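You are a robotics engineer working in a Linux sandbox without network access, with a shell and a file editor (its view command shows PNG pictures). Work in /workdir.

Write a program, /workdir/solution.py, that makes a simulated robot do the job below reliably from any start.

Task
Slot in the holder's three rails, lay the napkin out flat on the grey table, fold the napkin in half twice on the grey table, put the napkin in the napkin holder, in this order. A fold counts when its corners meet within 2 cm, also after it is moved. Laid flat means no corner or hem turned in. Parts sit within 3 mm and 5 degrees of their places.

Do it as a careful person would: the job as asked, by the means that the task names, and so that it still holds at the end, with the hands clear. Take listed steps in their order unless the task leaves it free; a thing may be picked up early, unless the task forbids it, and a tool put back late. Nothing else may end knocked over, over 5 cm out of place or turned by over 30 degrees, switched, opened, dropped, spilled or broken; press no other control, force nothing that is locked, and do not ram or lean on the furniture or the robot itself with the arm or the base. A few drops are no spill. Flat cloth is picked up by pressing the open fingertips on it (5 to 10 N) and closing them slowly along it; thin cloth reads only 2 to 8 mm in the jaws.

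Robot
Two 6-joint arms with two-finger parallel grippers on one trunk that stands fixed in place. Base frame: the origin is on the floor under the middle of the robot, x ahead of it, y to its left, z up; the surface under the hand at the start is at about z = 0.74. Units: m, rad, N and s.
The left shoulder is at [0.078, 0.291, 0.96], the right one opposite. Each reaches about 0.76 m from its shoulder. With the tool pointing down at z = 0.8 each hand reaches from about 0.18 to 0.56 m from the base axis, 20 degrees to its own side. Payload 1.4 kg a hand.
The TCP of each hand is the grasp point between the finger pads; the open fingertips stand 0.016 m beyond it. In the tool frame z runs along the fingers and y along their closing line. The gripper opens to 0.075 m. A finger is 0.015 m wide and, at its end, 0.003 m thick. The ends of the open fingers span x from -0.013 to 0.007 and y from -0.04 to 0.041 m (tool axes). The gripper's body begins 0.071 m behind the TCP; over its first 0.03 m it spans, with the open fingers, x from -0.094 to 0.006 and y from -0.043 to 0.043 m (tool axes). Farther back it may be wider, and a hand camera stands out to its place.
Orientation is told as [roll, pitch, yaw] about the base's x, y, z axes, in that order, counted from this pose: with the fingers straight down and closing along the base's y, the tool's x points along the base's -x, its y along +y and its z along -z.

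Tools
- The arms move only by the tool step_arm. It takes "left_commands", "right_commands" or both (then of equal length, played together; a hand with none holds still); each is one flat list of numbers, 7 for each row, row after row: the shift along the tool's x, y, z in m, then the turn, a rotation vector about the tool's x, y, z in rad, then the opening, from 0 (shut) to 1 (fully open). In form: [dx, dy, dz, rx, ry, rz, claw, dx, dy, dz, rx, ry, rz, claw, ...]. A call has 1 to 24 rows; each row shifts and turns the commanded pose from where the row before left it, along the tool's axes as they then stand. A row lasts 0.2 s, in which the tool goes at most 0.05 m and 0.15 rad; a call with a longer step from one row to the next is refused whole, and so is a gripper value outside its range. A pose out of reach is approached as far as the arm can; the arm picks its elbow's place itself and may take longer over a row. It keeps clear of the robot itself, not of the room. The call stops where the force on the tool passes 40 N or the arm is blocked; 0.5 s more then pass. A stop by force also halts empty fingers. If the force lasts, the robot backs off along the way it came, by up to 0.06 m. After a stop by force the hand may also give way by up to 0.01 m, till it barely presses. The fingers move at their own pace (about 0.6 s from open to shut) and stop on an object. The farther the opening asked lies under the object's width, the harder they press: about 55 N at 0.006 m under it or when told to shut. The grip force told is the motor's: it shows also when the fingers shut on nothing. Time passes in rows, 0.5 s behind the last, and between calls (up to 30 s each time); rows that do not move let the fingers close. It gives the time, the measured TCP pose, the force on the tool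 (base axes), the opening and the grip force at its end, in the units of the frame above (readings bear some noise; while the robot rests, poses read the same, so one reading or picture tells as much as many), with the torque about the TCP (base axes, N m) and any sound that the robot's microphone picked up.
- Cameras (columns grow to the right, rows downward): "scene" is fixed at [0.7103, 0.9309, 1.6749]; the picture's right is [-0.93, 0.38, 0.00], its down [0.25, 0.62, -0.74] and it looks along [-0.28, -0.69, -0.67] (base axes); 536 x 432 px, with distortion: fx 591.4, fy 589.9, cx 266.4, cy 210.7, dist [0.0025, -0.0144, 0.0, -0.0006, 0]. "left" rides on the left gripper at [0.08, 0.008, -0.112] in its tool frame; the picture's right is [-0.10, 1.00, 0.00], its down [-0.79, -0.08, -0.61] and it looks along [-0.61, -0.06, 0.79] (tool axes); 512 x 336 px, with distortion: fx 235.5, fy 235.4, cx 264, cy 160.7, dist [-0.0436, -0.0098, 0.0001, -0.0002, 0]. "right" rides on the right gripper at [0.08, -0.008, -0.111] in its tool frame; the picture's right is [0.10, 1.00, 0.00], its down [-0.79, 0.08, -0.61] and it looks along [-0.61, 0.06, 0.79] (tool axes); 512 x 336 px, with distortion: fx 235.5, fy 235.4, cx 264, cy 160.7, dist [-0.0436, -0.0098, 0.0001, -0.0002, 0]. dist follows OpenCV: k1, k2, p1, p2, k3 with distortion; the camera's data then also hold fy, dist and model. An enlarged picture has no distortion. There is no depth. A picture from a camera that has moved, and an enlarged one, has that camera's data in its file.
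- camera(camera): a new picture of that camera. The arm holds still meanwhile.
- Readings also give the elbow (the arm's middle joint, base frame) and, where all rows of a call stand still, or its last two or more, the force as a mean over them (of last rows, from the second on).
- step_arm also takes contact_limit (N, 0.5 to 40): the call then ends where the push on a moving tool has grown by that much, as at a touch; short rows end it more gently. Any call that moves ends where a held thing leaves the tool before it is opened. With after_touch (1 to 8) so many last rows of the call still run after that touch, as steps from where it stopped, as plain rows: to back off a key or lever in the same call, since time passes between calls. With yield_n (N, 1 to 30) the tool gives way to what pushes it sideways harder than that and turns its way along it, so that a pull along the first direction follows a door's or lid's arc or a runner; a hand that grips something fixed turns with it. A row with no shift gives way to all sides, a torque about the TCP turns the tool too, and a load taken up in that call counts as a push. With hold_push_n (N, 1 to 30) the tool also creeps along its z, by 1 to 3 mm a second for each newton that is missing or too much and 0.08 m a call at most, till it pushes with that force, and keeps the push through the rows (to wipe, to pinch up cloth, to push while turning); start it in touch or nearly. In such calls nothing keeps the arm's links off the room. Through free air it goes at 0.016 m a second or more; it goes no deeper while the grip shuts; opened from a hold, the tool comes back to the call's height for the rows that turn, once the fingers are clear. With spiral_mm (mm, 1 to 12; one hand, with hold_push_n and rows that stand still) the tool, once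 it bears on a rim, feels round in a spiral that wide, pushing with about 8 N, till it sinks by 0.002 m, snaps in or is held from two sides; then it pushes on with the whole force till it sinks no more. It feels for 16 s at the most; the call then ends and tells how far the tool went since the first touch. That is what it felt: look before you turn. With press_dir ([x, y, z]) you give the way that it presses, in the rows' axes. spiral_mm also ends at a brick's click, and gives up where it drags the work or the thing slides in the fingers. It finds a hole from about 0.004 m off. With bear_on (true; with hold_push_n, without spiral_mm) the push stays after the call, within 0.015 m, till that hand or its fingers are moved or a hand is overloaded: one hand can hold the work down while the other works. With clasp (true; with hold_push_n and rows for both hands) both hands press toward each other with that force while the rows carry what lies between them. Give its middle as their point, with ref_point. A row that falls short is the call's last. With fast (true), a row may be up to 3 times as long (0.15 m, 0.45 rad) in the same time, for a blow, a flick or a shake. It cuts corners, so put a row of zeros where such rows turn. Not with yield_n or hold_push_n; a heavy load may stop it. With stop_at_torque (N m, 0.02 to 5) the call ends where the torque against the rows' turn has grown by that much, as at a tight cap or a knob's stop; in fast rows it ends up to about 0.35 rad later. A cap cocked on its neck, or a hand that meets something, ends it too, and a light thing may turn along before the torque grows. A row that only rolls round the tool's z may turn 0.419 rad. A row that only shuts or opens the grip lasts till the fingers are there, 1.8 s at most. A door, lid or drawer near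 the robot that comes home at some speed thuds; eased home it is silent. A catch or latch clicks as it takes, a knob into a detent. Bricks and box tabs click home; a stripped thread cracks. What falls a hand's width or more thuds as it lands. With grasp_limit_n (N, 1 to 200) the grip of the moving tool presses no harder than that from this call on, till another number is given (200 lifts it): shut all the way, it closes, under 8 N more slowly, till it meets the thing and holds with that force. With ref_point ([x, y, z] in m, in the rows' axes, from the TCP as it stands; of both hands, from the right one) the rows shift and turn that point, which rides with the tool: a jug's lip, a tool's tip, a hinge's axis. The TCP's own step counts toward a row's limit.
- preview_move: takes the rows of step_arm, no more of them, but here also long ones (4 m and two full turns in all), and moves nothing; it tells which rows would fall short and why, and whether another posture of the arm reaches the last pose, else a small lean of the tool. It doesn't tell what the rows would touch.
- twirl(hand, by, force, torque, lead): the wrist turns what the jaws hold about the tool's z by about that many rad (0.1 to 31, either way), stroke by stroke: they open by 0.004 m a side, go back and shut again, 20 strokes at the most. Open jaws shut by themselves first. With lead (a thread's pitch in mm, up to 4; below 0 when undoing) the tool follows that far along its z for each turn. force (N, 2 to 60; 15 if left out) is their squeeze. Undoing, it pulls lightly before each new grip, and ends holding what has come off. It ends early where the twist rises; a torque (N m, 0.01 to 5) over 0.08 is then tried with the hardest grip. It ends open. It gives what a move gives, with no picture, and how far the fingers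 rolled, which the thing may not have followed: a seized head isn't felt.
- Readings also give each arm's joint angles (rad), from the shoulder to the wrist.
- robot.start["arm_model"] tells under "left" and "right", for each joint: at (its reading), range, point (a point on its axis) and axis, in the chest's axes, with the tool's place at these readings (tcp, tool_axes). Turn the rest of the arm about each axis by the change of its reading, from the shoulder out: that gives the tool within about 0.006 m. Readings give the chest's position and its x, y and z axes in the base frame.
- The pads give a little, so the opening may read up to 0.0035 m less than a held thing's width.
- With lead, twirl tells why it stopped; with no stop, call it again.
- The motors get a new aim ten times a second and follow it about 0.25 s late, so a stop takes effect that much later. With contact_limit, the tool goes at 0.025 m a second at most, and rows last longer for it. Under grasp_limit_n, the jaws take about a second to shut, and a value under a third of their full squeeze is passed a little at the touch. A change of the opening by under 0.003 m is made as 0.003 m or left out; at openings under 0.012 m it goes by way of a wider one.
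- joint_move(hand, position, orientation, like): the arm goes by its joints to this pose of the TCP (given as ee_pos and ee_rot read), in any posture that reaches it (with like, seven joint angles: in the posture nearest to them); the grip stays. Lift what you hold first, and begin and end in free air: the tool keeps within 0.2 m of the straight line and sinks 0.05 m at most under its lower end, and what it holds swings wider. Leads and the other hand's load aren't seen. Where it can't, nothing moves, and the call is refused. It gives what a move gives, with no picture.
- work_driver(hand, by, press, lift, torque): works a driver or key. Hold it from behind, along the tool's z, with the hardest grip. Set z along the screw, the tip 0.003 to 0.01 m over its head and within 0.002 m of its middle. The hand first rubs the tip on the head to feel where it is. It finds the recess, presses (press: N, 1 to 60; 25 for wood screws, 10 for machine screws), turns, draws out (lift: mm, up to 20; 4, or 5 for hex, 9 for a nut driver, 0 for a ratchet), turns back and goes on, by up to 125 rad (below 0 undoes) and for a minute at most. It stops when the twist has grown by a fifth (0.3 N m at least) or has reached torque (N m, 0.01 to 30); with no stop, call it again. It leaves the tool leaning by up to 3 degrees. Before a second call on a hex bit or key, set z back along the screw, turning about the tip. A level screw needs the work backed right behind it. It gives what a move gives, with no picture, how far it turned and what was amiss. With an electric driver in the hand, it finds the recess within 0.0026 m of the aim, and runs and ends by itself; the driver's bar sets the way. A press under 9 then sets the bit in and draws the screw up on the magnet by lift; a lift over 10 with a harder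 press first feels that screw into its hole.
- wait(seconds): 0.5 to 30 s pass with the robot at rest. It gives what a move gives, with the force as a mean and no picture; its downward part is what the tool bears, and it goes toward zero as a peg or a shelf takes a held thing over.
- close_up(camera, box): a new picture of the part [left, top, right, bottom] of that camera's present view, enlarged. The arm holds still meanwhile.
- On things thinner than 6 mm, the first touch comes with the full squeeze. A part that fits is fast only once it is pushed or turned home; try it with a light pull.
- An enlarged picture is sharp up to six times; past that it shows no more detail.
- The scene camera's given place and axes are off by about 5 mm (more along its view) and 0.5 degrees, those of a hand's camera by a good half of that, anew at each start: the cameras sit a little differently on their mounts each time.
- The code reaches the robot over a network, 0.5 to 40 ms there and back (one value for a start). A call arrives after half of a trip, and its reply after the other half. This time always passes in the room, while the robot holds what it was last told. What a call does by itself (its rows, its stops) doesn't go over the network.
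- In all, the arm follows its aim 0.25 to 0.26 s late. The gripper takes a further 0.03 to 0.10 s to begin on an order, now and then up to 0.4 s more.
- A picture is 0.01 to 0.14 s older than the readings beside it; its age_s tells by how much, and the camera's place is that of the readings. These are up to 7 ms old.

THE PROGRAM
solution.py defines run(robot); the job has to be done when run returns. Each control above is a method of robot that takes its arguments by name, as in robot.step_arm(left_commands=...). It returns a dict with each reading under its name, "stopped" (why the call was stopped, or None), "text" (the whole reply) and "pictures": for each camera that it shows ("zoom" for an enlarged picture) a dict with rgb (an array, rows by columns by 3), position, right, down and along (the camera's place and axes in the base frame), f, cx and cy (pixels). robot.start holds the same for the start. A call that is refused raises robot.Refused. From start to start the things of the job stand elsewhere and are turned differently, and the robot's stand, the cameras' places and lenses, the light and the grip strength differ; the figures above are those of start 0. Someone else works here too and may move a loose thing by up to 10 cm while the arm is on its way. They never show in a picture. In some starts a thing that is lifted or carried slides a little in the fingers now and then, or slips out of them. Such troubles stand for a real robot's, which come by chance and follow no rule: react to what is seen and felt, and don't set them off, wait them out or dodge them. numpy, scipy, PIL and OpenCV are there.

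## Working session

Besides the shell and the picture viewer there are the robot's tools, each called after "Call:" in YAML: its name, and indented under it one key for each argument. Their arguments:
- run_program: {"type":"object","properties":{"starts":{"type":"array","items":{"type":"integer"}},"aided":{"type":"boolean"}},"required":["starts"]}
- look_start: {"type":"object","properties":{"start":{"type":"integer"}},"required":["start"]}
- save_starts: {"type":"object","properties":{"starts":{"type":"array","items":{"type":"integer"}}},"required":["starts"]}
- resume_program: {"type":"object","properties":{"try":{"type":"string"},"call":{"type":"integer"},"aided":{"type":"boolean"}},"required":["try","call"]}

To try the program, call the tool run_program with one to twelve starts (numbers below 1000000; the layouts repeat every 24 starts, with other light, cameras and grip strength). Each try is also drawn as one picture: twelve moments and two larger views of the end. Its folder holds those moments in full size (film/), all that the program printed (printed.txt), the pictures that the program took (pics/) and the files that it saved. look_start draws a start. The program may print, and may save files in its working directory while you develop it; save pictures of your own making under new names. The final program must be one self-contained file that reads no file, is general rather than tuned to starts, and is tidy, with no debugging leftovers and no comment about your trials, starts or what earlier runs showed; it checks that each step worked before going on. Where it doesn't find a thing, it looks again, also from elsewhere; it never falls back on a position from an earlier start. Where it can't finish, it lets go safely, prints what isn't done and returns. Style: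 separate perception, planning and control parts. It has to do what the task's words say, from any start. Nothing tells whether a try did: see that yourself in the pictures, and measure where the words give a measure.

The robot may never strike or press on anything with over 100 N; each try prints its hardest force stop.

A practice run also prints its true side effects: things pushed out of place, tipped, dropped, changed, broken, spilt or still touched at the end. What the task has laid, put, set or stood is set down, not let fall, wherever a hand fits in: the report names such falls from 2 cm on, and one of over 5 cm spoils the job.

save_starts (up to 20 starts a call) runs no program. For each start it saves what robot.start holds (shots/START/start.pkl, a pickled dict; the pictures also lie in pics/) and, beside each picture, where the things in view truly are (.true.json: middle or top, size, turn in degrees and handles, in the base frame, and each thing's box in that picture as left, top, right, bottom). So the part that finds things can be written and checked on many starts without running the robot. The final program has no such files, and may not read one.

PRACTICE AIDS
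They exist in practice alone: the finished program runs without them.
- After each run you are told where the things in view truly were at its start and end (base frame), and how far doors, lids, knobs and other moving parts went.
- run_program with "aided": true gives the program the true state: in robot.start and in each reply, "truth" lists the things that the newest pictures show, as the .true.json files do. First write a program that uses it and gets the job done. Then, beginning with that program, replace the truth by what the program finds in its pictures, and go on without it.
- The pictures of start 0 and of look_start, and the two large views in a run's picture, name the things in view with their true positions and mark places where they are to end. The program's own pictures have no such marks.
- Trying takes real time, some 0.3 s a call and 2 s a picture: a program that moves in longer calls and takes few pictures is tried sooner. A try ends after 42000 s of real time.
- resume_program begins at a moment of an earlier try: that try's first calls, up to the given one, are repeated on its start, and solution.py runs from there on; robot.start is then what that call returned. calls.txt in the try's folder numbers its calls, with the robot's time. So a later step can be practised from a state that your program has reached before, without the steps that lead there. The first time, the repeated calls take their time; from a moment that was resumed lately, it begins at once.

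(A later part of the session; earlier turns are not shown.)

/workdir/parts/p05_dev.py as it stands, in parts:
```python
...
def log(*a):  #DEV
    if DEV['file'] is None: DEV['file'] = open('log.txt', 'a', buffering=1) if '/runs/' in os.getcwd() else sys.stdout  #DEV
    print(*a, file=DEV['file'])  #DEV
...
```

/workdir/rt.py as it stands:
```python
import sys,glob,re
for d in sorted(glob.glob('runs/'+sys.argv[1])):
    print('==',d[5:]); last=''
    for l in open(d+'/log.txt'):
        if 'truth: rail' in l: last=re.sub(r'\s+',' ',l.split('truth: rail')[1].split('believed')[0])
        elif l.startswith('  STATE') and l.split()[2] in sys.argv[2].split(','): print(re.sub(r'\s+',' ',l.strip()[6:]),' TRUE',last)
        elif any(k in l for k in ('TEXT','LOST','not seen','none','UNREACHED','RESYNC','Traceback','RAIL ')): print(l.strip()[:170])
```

Call:
run_program:
  starts: [24,34,30,45,27,31]
  aided: true

```text
start 24: the program ran to its end; ended at 148 s after 137 calls; force stops 0; side effects: none; picture: runs/023_start24/film.png
truly, at the start (base frame, m): rhinestone rail middle [0.286, 0.281, 0.752], turned -99.0 degrees; rhinestone rail middle [0.338, 0.253, 0.752], turned 87.0 degrees; rhinestone rail middle [0.372, 0.257, 0.752], turned -89.0 degrees; napkin middle [0.458, -0.135, 0.755], its own corners [[0.472, -0.083, 0.741], [0.554, -0.101, 0.756], [0.523, -0.224, 0.741], [0.333, -0.131, 0.741]], 37% lying open; grey table top [0.595, -0.02, 0.74], turned -90.0 degrees; napkin holder top [0.54, 0.255, 0.748], turned -90.0 degrees; napkin holder middle [0.54, 0.255, 0.766], turned -90.0 degrees; little drawer middle [0.344, 0.505, 0.755], turned -90.0 degrees; little drawer middle [0.499, 0.465, 0.755], turned -90.0 degrees
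truly, at the end (base frame, m): rhinestone rail middle [0.541, 0.14, 0.76], turned 180.0 degrees; rhinestone rail middle [0.539, 0.37, 0.76], turned -180.0 degrees; rhinestone rail middle [0.654, 0.254, 0.76], turned -90.0 degrees; napkin middle [0.458, -0.135, 0.755], its own corners [[0.472, -0.083, 0.741], [0.554, -0.101, 0.756], [0.523, -0.224, 0.741], [0.333, -0.131, 0.741]], 37% lying open; grey table top [0.595, -0.02, 0.74], turned -90.0 degrees; napkin holder top [0.54, 0.255, 0.748], turned -90.0 degrees; napkin holder middle [0.54, 0.255, 0.766], turned -90.0 degrees; little drawer middle [0.499, 0.465, 0.755], turned -90.0 degrees; red tape gun middle [0.449, -0.526, 0.769], turned 10.0 degrees; little drawer middle [0.344, 0.505, 0.755], turned -90.0 degrees; brown carton left bottom flap middle [0.358, -0.715, 0.748], turned to 0.0 degrees (shut 90.0, open 0.0); brown carton front bottom flap middle [0.354, -0.74, 0.742], turned to 0.0 degrees (shut 90.0, open 0.0); brown carton left wall middle [0.445, -0.715, 0.748], turned to 2.0 degrees (shut 90.0, open 0.0); chest top middle [0.505, 0.608, 0.755], turned -90.0 degrees; brown carton middle [0.445, -0.74, 0.742], turned -90.0 degrees; brown carton left top flap middle [0.533, -0.715, 0.748], turned to 0.0 degrees (shut 90.0, open 0.0)
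truly, parts that move: brown carton left bottom flap turns from 90 (shut) to 0 (open) degrees: 0 at the start, 0 to 0 on the way, 0 at the end; brown carton front bottom flap turns from 90 (shut) to 0 (open) degrees: 0 at the start, 0 to 0 on the way, 0 at the end; brown carton left wall turns from 90 (shut) to 0 (open) degrees: 2 at the start, 2 to 2 on the way, 2 at the end; brown carton left top flap turns from 90 (shut) to 0 (open) degrees: 0 at the start, 0 to 0 on the way, 0 at the end

start 34: the program ran to its end; ended at 168 s after 155 calls; force stops 0; side effects: none; picture: runs/023_start34/film.png
truly, at the start (base frame, m): rhinestone rail middle [0.191, 0.121, 0.752], turned -86.0 degrees; rhinestone rail middle [0.231, 0.157, 0.752], turned -89.0 degrees; rhinestone rail middle [0.271, 0.048, 0.752], turned -91.0 degrees; napkin middle [0.432, -0.236, 0.757], its own corners [[0.458, -0.187, 0.741], [0.526, -0.209, 0.751], [0.45, -0.307, 0.751], [0.31, -0.251, 0.741]], 33% lying open; grey table top [0.495, -0.12, 0.74], turned -90.0 degrees; napkin holder top [0.44, 0.155, 0.748], turned -90.0 degrees; napkin holder middle [0.44, 0.155, 0.766], turned -90.0 degrees; little drawer middle [0.399, 0.365, 0.755], turned -90.0 degrees; little drawer middle [0.244, 0.405, 0.755], turned -90.0 degrees; chest top middle [0.405, 0.508, 0.755], turned -90.0 degrees
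truly, at the end (base frame, m): rhinestone rail middle [0.191, 0.121, 0.752], turned -86.0 degrees; rhinestone rail middle [0.44, 0.041, 0.76], turned 0.0 degrees; rhinestone rail middle [0.437, 0.266, 0.775], turned 2.0 degrees; napkin middle [0.432, -0.236, 0.757], its own corners [[0.458, -0.187, 0.741], [0.526, -0.209, 0.751], [0.45, -0.307, 0.751], [0.31, -0.251, 0.741]], 33% lying open; grey table top [0.495, -0.12, 0.74], turned -90.0 degrees; napkin holder top [0.44, 0.155, 0.748], turned -90.0 degrees; napkin holder middle [0.44, 0.155, 0.766], turned -90.0 degrees; red tape gun middle [0.349, -0.626, 0.769], turned 10.0 degrees; little drawer middle [0.399, 0.365, 0.755], turned -90.0 degrees; little drawer middle [0.244, 0.405, 0.755], turned -90.0 degrees; chest top middle [0.405, 0.508, 0.755], turned -90.0 degrees

start 30: the program ran to its end; ended at 135 s after 128 calls; force stops 0; side effects: none; picture: runs/023_start30/film.png
truly, at the start (base frame, m): rhinestone rail middle [0.229, 0.191, 0.752], turned 97.0 degrees; rhinestone rail middle [0.286, 0.133, 0.752], turned -93.0 degrees; rhinestone rail middle [0.339, 0.021, 0.752], turned -90.0 degrees; napkin middle [0.435, -0.24, 0.757], its own corners [[0.47, -0.215, 0.741], [0.519, -0.275, 0.741], [0.443, -0.365, 0.741], [0.34, -0.149, 0.742]], 32% lying open; grey table top [0.545, -0.17, 0.74], turned -90.0 degrees; napkin holder top [0.49, 0.105, 0.748], turned -90.0 degrees; napkin holder middle [0.49, 0.105, 0.766], turned -90.0 degrees; little drawer middle [0.294, 0.355, 0.755], turned -90.0 degrees; little drawer middle [0.449, 0.315, 0.755], turned -90.0 degrees
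truly, at the end (base frame, m): rhinestone rail middle [0.49, -0.01, 0.76], turned 180.0 degrees; rhinestone rail middle [0.49, 0.22, 0.76], turned 0.0 degrees; rhinestone rail middle [0.605, 0.105, 0.76], turned -90.0 degrees; napkin middle [0.435, -0.24, 0.757], its own corners [[0.47, -0.215, 0.741], [0.519, -0.275, 0.741], [0.443, -0.365, 0.741], [0.34, -0.149, 0.742]], 32% lying open; grey table top [0.545, -0.17, 0.74], turned -90.0 degrees; napkin holder top [0.49, 0.105, 0.748], turned -90.0 degrees; napkin holder middle [0.49, 0.105, 0.766], turned -90.0 degrees; little drawer middle [0.449, 0.315, 0.755], turned -90.0 degrees; red tape gun middle [0.399, -0.676, 0.769], turned 10.0 degrees; little drawer middle [0.294, 0.355, 0.755], turned -90.0 degrees; chest top middle [0.455, 0.458, 0.755], turned -90.0 degrees; chest leaflet middle [0.694, 0.48, 0.873], turned -90.0 degrees; little drawer middle [0.294, 0.48, 0.755], turned -90.0 degrees

start 45: the program ran to its end; ended at 136 s after 130 calls; force stops 0; side effects: none; picture: runs/023_start45/film.png
truly, at the start (base frame, m): rhinestone rail middle [0.302, 0.084, 0.752], turned 91.0 degrees; rhinestone rail middle [0.333, 0.155, 0.752], turned -90.0 degrees; rhinestone rail middle [0.378, 0.103, 0.752], turned 93.0 degrees; napkin middle [0.406, -0.195, 0.757], its own corners [[0.448, -0.163, 0.741], [0.479, -0.184, 0.766], [0.408, -0.353, 0.741], [0.323, -0.108, 0.741]], 34% lying open; grey table top [0.595, -0.12, 0.74], turned -90.0 degrees; napkin holder top [0.54, 0.155, 0.748], turned -90.0 degrees; napkin holder middle [0.54, 0.155, 0.766], turned -90.0 degrees; little drawer middle [0.344, 0.405, 0.755], turned -90.0 degrees; little drawer middle [0.499, 0.365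, 0.755], turned -90.0 degrees; little drawer middle [0.344, 0.53, 0.755], turned -90.0 degrees
truly, at the end (base frame, m): rhinestone rail middle [0.548, 0.004, 0.751], turned 168.0 degrees; rhinestone rail middle [0.541, 0.27, 0.76], turned 0.0 degrees; rhinestone rail middle [0.655, 0.156, 0.76], turned 90.0 degrees; napkin middle [0.406, -0.195, 0.757], its own corners [[0.448, -0.163, 0.741], [0.479, -0.184, 0.766], [0.408, -0.353, 0.741], [0.323, -0.108, 0.741]], 34% lying open; grey table top [0.595, -0.12, 0.74], turned -90.0 degrees; napkin holder top [0.54, 0.155, 0.748], turned -90.0 degrees; napkin holder middle [0.54, 0.155, 0.766], turned -90.0 degrees; little drawer middle [0.499, 0.365, 0.755], turned -90.0 degrees; red tape gun middle [0.449, -0.626, 0.769], turned 10.0 degrees; little drawer middle [0.344, 0.405, 0.755], turned -90.0 degrees; chest top middle [0.505, 0.508, 0.755], turned -90.0 degrees

start 27: the program ran to its end; ended at 147 s after 122 calls; force stops 0; side effects: none; picture: runs/023_start27/film.png
truly, at the start (base frame, m): rhinestone rail middle [0.255, 0.262, 0.752], turned -94.0 degrees; rhinestone rail middle [0.207, 0.322, 0.752], turned 90.0 degrees; rhinestone rail middle [0.297, 0.345, 0.752], turned 89.0 degrees; napkin middle [0.425, -0.049, 0.754], its own corners [[0.468, -0.017, 0.741], [0.518, -0.084, 0.741], [0.451, -0.183, 0.741], [0.314, 0.034, 0.741]], 36% lying open; grey table top [0.545, 0.03, 0.74], turned -90.0 degrees; napkin holder top [0.49, 0.305, 0.748], turned -90.0 degrees; napkin holder middle [0.49, 0.305, 0.766], turned -90.0 degrees; little drawer middle [0.294, 0.555, 0.755], turned -90.0 degrees; little drawer middle [0.449, 0.515, 0.755], turned -90.0 degrees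; little drawer middle [0.294, 0.68, 0.755], turned -90.0 degrees
truly, at the end (base frame, m): rhinestone rail middle [0.489, 0.42, 0.76], turned 0.0 degrees; rhinestone rail middle [0.231, 0.317, 0.746], turned 96.0 degrees; rhinestone rail middle [0.605, 0.306, 0.76], turned -90.0 degrees; napkin middle [0.425, -0.049, 0.754], its own corners [[0.468, -0.017, 0.741], [0.518, -0.084, 0.741], [0.451, -0.183, 0.741], [0.314, 0.034, 0.741]], 36% lying open; grey table top [0.545, 0.03, 0.74], turned -90.0 degrees; napkin holder top [0.49, 0.305, 0.748], turned -90.0 degrees; napkin holder middle [0.49, 0.305, 0.766], turned -90.0 degrees; red tape gun middle [0.399, -0.476, 0.769], turned 10.0 degrees; little drawer middle [0.449, 0.515, 0.755], turned -90.0 degrees; brown carton left bottom flap middle [0.308, -0.665, 0.748], turned to 0.0 degrees (shut 90.0, open 0.0); brown carton left wall middle [0.395, -0.665, 0.748], turned to 2.0 degrees (shut 90.0, open 0.0); brown carton front bottom flap middle [0.304, -0.69, 0.742], turned to 0.0 degrees (shut 90.0, open 0.0); brown carton middle [0.395, -0.69, 0.742], turned -90.0 degrees; little drawer middle [0.294, 0.555, 0.755], turned -90.0 degrees; brown carton left top flap middle [0.483, -0.665, 0.748], turned to 0.0 degrees (shut 90.0, open 0.0); brown carton front top flap middle [0.487, -0.69, 0.742], turned to 0.0 degrees (shut 90.0, open 0.0)
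truly, parts that move: brown carton left bottom flap turns from 90 (shut) to 0 (open) degrees: 0 at the start, 0 to 0 on the way, 0 at the end; brown carton left wall turns from 90 (shut) to 0 (open) degrees: 2 at the start, 2 to 2 on the way, 2 at the end; brown carton front bottom flap turns from 90 (shut) to 0 (open) degrees: 0 at the start, 0 to 0 on the way, 0 at the end; brown carton left top flap turns from 90 (shut) to 0 (open) degrees: 0 at the start, 0 to 0 on the way, 0 at the end; brown carton front top flap turns from 90 (shut) to 0 (open) degrees: 0 at the start, 0 to 0 on the way, 0 at the end

start 31: the program ran to its end; ended at 90 s after 74 calls; force stops 0; side effects: none; picture: runs/023_start31/film.png
truly, at the start (base frame, m): rhinestone rail middle [0.203, 0.166, 0.752], turned -91.0 degrees; rhinestone rail middle [0.236, 0.188, 0.752], turned -92.0 degrees; rhinestone rail middle [0.274, 0.16, 0.752], turned -93.0 degrees; napkin middle [0.356, -0.144, 0.757], its own corners [[0.411, -0.12, 0.741], [0.461, -0.184, 0.754], [0.333, -0.252, 0.746], [0.279, -0.039, 0.741]], 34% lying open; grey table top [0.495, -0.07, 0.74], turned -90.0 degrees; napkin holder top [0.44, 0.205, 0.748], turned -90.0 degrees; napkin holder middle [0.44, 0.205, 0.766], turned -90.0 degrees; little drawer middle [0.399, 0.415, 0.755], turned -90.0 degrees; little drawer middle [0.244, 0.455, 0.755], turned -90.0 degrees
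truly, at the end (base frame, m): rhinestone rail middle [0.203, 0.166, 0.752], turned -91.0 degrees; rhinestone rail middle [0.236, 0.188, 0.752], turned -92.0 degrees; rhinestone rail middle [0.554, 0.204, 0.76], turned -90.0 degrees; napkin middle [0.356, -0.144, 0.757], its own corners [[0.411, -0.12, 0.741], [0.461, -0.184, 0.754], [0.333, -0.252, 0.746], [0.279, -0.039, 0.741]], 34% lying open; grey table top [0.495, -0.07, 0.74], turned -90.0 degrees; napkin holder top [0.44, 0.205, 0.748], turned -90.0 degrees; napkin holder middle [0.44, 0.205, 0.766], turned -90.0 degrees; red tape gun middle [0.349, -0.576, 0.769], turned 10.0 degrees; little drawer middle [0.399, 0.415, 0.755], turned -90.0 degrees; little drawer middle [0.244, 0.455, 0.755], turned -90.0 degrees; brown carton left wall middle [0.345, -0.765, 0.748], turned to 2.0 degrees (shut 90.0, open 0.0); brown carton left bottom flap middle [0.258, -0.765, 0.748], turned to 0.0 degrees (shut 90.0, open 0.0); chest top middle [0.405, 0.558, 0.755], turned -90.0 degrees; brown carton left top flap middle [0.432, -0.765, 0.748], turned to 0.0 degrees (shut 90.0, open 0.0); brown carton middle [0.345, -0.79, 0.742], turned -90.0 degrees; brown carton front bottom flap middle [0.254, -0.79, 0.742], turned to 0.0 degrees (shut 90.0, open 0.0)
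truly, parts that move: brown carton left bottom flap turns from 90 (shut) to 0 (open) degrees: 0 at the start, 0 to 0 on the way, 0 at the end; brown carton left wall turns from 90 (shut) to 0 (open) degrees: 2 at the start, 2 to 2 on the way, 2 at the end; brown carton left top flap turns from 90 (shut) to 0 (open) degrees: 0 at the start, 0 to 0 on the way, 0 at the end; brown carton front bottom flap turns from 90 (shut) to 0 (open) degrees: 0 at the start, 0 to 0 on the way, 0 at the end
```

```bash
cd /workdir
python3 rt.py '023_*' post,wedged,down | cut -c1-190
```

```text
== 023_start24
far post [ 1. 2.5 25.1] [-16.9 5.4 0.5] [0.4, -3.4, 4.0] 0.0112  TRUE  [112. 0. 43.] yaw -90.0 tilt 17 [0.76, 0.806] 
far wedged [-0.4 2.8 14.4] [-18.6 -0.2 -0.3] [8.1, 1.7, 2.9] 0.0112  TRUE  [112. -1. 34.] yaw -90.0 tilt 18 [0.76, 0.787] 
left post [ 1.8 5.3 32. ] [11.5 6.1 -0.3] [8.7, 1.7, 1.2] 0.0112  TRUE  [ -2. 110. 50.] yaw -180.0 tilt 13 [0.767, 0.813] 
left wedged [ 0.8 -0.8 10.6] [12. -1.4 -0.3] [-9.5, -6.4, 3.6] 0.0112  TRUE  [ -1. 117. 32.] yaw -180.0 tilt 12 [0.759, 0.785] 
left down [ 0.8 -0. -0.7] [ 0.3 -0.7 0.2] [6.1, 1.5, 9.3] 0.0112  TRUE  [ -1. 115. 21.] yaw -180.0 tilt 0 [0.748, 0.773] 
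right post [ 2. -5.2 30.5] [-11.6 6. 0.7] [8.7, -3.0, 0.3] 0.0112  TRUE  [ -2. -111. 50.] yaw 180.0 tilt 13 [0.767, 0.814] 
right wedged [-0.7 0.6 12.9] [-11.6 -1.9 0.7] [-11.3, 7.8, 3.0] 0.0112  TRUE  [ 1. -117. 35.] yaw -180.0 tilt 12 [0.759, 0.791] 
right down [-1.1 -0.9 -2.6] [-0.3 -0.4 0.3] [7.8, -2.1, 6.2] 0.0112  TRUE  [ 1. -115. 21.] yaw 180.0 tilt 1 [0.748, 0.774] 
== 023_start27
far post [ 3.8 -6.7 35.6] [-11.7 6.1 0.5] [-12.3, -4.1, 1.8] 0.011  TRUE  [122. 2. 52.] yaw -90.0 tilt 13 [0.767, 0.816] 
far wedged [ 0.7 0.1 15.9] [-12.2 -0.4 0.9] [6.0, 1.3, 2.7] 0.011  TRUE  [115. 0. 36.] yaw -89.0 tilt 12 [0.759, 0.792] 
left post [ 0.8 6.3 30.7] [12.2 6.1 -0.2] [7.2, 1.3, -0.4] 0.011  TRUE  [ -2. 109. 49.] yaw 1.0 tilt 14 [0.767, 0.812] 
left wedged [-0.4 -0.8 11.4] [11.8 -1.1 -0.5] [-6.3, -5.5, 4.1] 0.011  TRUE  [ -1. 117. 33.] yaw 0.0 tilt 12 [0.759, 0.787] 
left down [-0.1 0.8 -2.4] [ 0.5 -0.6 -0.3] [6.9, 2.5, 10.0] 0.011  TRUE  [ -1. 115. 20.] yaw 0.0 tilt 1 [0.748, 0.772] 
TEXT stopped in row 5 (left hand): the held thing left the tool; the commanded pose is now the measured one
LOST 0.0
== 023_start30
far post [ 0.7 -0.2 26.4] [-12.4 5.1 0.6] [4.8, -5.0, 0.6] 0.0111  TRUE  [115. 2. 48.] yaw -90.0 tilt 13 [0.765, 0.811] 
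far wedged [ 0.4 0.5 13. ] [-13.5 0.1 0.5] [11.1, -0.7, 3.7] 0.0111  TRUE  [115. 1. 36.] yaw -89.0 tilt 14 [0.76, 0.792] 
left post [ 2.3 3.8 32. ] [11.4 6. -1.1] [5.6, 1.3, 0.8] 0.0111  TRUE  [ -2. 111. 49.] yaw 0.0 tilt 13 [0.766, 0.812] 
left wedged [-0.2 -0.5 14.1] [12.7 -1.3 -1. ] [-4.9, -2.0, 4.4] 0.0111  TRUE  [ 1. 116. 35.] yaw 0.0 tilt 13 [0.759, 0.791] 
left down [1.2 0.2 1.1] [ 0.6 -1.2 -0. ] [3.3, 0.2, 11.9] 0.0111  TRUE  [ -1. 115. 23.] yaw 0.0 tilt 2 [0.748, 0.778] 
right post [ 1.5 -7.9 31.4] [-11.4 6.1 0.6] [9.2, -5.0, 1.4] 0.0111  TRUE  [ -2. -107. 49.] yaw -180.0 tilt 14 [0.767, 0.812] 
right wedged [-0.3 1.4 14.3] [-8.1 2.7 -0.1] [-0.6, 2.0, 2.8] 0.0111  TRUE  [ 0. -117. 33.] yaw 180.0 tilt 9 [0.758, 0.789] 
right down [-1. -0.4 -1.3] [-0.5 0.3 -0.1] [7.9, -5.1, 4.2] 0.0111  TRUE  [ 0. -115. 20.] yaw 180.0 tilt 1 [0.748, 0.772] 
== 023_start31
far post [ 2.1 -4.4 31.7] [-11.2 5.6 0.7] [-1.7, -2.9, 4.3] 0.0111  TRUE  [120. 2. 49.] yaw -89.0 tilt 12 [0.767, 0.812] 
far wedged [-0.3 -0.3 17.8] [-11.7 0.4 1.2] [3.3, 1.5, 2.7] 0.0111  TRUE  [115. -1. 37.] yaw -89.0 tilt 11 [0.762, 0.792] 
far down [ 0.2 -2.6 7.3] [0.9 2.5 1.1] [3.9, 0.0, 10.0] 0.0111  TRUE  [118. 0. 30.] yaw -89.0 tilt 6 [0.748, 0.793] 
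aim: none
aim: none
== 023_start34
far post [ 1.2 -1.6 28.9] [-10.8 6.1 0.4] [3.9, -4.3, 2.0] 0.0109  TRUE  [116. 2. 51.] yaw -90.0 tilt 13 [0.766, 0.816] 
far wedged [-0. -0. 15.4] [-11.6 0.3 0.9] [7.2, -0.9, 3.2] 0.0109  TRUE  [114. 1. 37.] yaw -89.0 tilt 12 [0.763, 0.792] 
far down [-1.6 -0.8 -4.8] [-0.6 0. 0.5] [-3.4, -1.3, 6.6] 0.0109  TRUE  [114. 0. 23.] yaw -90.0 tilt 1 [0.748, 0.777] 
LOST 0.0
left post [ 1.9 7. 35.1] [11.7 6. -0.5] [4.7, 0.9, 5.1] 0.0111  TRUE  [ -4. 111. 61.] yaw 0.0 tilt 13 [0.778, 0.824] 
left wedged [ 1.5 5.4 19.4] [14.5 -2.7 1.7] [-3.1, -3.7, 8.6] 0.0111  TRUE  [ -3. 113. 45.] yaw 1.0 tilt 15 [0.766, 0.804] 
left down [ 0.4 5.6 12.4] [ 1.9 -2. 1.8] [3.1, -0.8, 19.8] 0.0112  TRUE  [ -3. 112. 35.] yaw 2.0 tilt 9 [0.748, 0.802] 
right post [ 0.7 -6.3 28.2] [-11.8 5.7 0.7] [6.7, -4.4, -1.4] 0.0109  TRUE  [ -1. -110. 50.] yaw -1.0 tilt 14 [0.767, 0.813] 
right wedged [-0.8 -0.5 11.9] [-11.9 -1.1 0.9] [-4.6, 6.0, 4.0] 0.0109  TRUE  [ 0. -117. 34.] yaw 0.0 tilt 12 [0.759, 0.79] 
right down [ 1.8 -1.2 -6.2] [-0.5 -1. 0.4] [4.2, -2.0, 9.2] 0.0109  TRUE  [ 0. -115. 20.] yaw 0.0 tilt 1 [0.748, 0.772] 
== 023_start45
far post [ 2.1 -3.5 31.2] [-22.7 6.1 0.7] [7.7, -3.6, 2.9] 0.011  TRUE  [118. 2. 51.] yaw 90.0 tilt 23 [0.766, 0.816] 
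far wedged [ 0.1 3.3 12.5] [-22.8 -0.7 -0.6] [10.1, -0.4, 1.3] 0.011  TRUE  [112. 1. 34.] yaw 90.0 tilt 23 [0.761, 0.788] 
left post [ 1.1 4.1 30.5] [11.1 6.1 0.1] [7.4, 1.9, 0.6] 0.011  TRUE  [ -2. 112. 50.] yaw 1.0 tilt 13 [0.767, 0.813] 
left wedged [ 0.1 -0.2 9.8] [11.5 -1.5 -0.6] [-9.5, -3.5, 3.5] 0.011  TRUE  [ -1. 117. 32.] yaw 0.0 tilt 12 [0.759, 0.786] 
left down [-1.2 0.7 -0.3] [-0.1 -0. -0.1] [3.2, 0.9, 10.3] 0.011  TRUE  [ 1. 115. 22.] yaw 0.0 tilt 1 [0.748, 0.776] 
right post [-0.1 6.8 44.7] [-23.5 19.5 -0.3] [2.0, 1.9, 1.5] 0.011  TRUE  [ 3. -120. 62.] yaw 176.0 tilt 31 [0.756, 0.848] 
right wedged [-3.7 9.5 32.2] [-20.9 17.9 -3.7] [-2.6, 7.3, 3.4] 0.011  TRUE  [ 6. -123. 49.] yaw 173.0 tilt 28 [0.747, 0.831] 
```

```bash
cd /workdir && ls && wc -l parts/*
```

```text
an1.py
an10.py
an11.py
an12.py
an13.py
an14.py
an2.py
an3.py
an4.py
an5.py
an6.py
an7.py
an8.py
an9.py
build.py
coll.pkl
crop.py
ed.py
err.pkl
err2.pkl
exp.py
expc.py
grid.py
lib.py
parts
pics
pin.py
plan.py
rt.py
runs
sheet.py
shots
solution.py
st.py
start0
t1.py
t2.py
t3.py
t4.py
t5.py
t6.py
t7.py
t8.py
view
   18 parts/base0.py
   93 parts/dev.py
   31 parts/p00_head.py
   47 parts/p05_dev.py
   91 parts/p10_geometry.py
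  176 parts/p20_view.py
   99 parts/p22_holder.py
   93 parts/p24_calibration.py
   80 parts/p26_rails.py
  105 parts/p30_napkin.py
   66 parts/p32_sheet.py
  102 parts/p40_kin.py
   84 parts/p42_poses.py
  106 parts/p44_grips.py
   51 parts/p46_slots.py
  237 parts/p60_control.py
  103 parts/p70_job.py
   91 parts/p72_cloth.py
   80 parts/p74_spread.py
  110 parts/p76_rails.py
 1863 total
```

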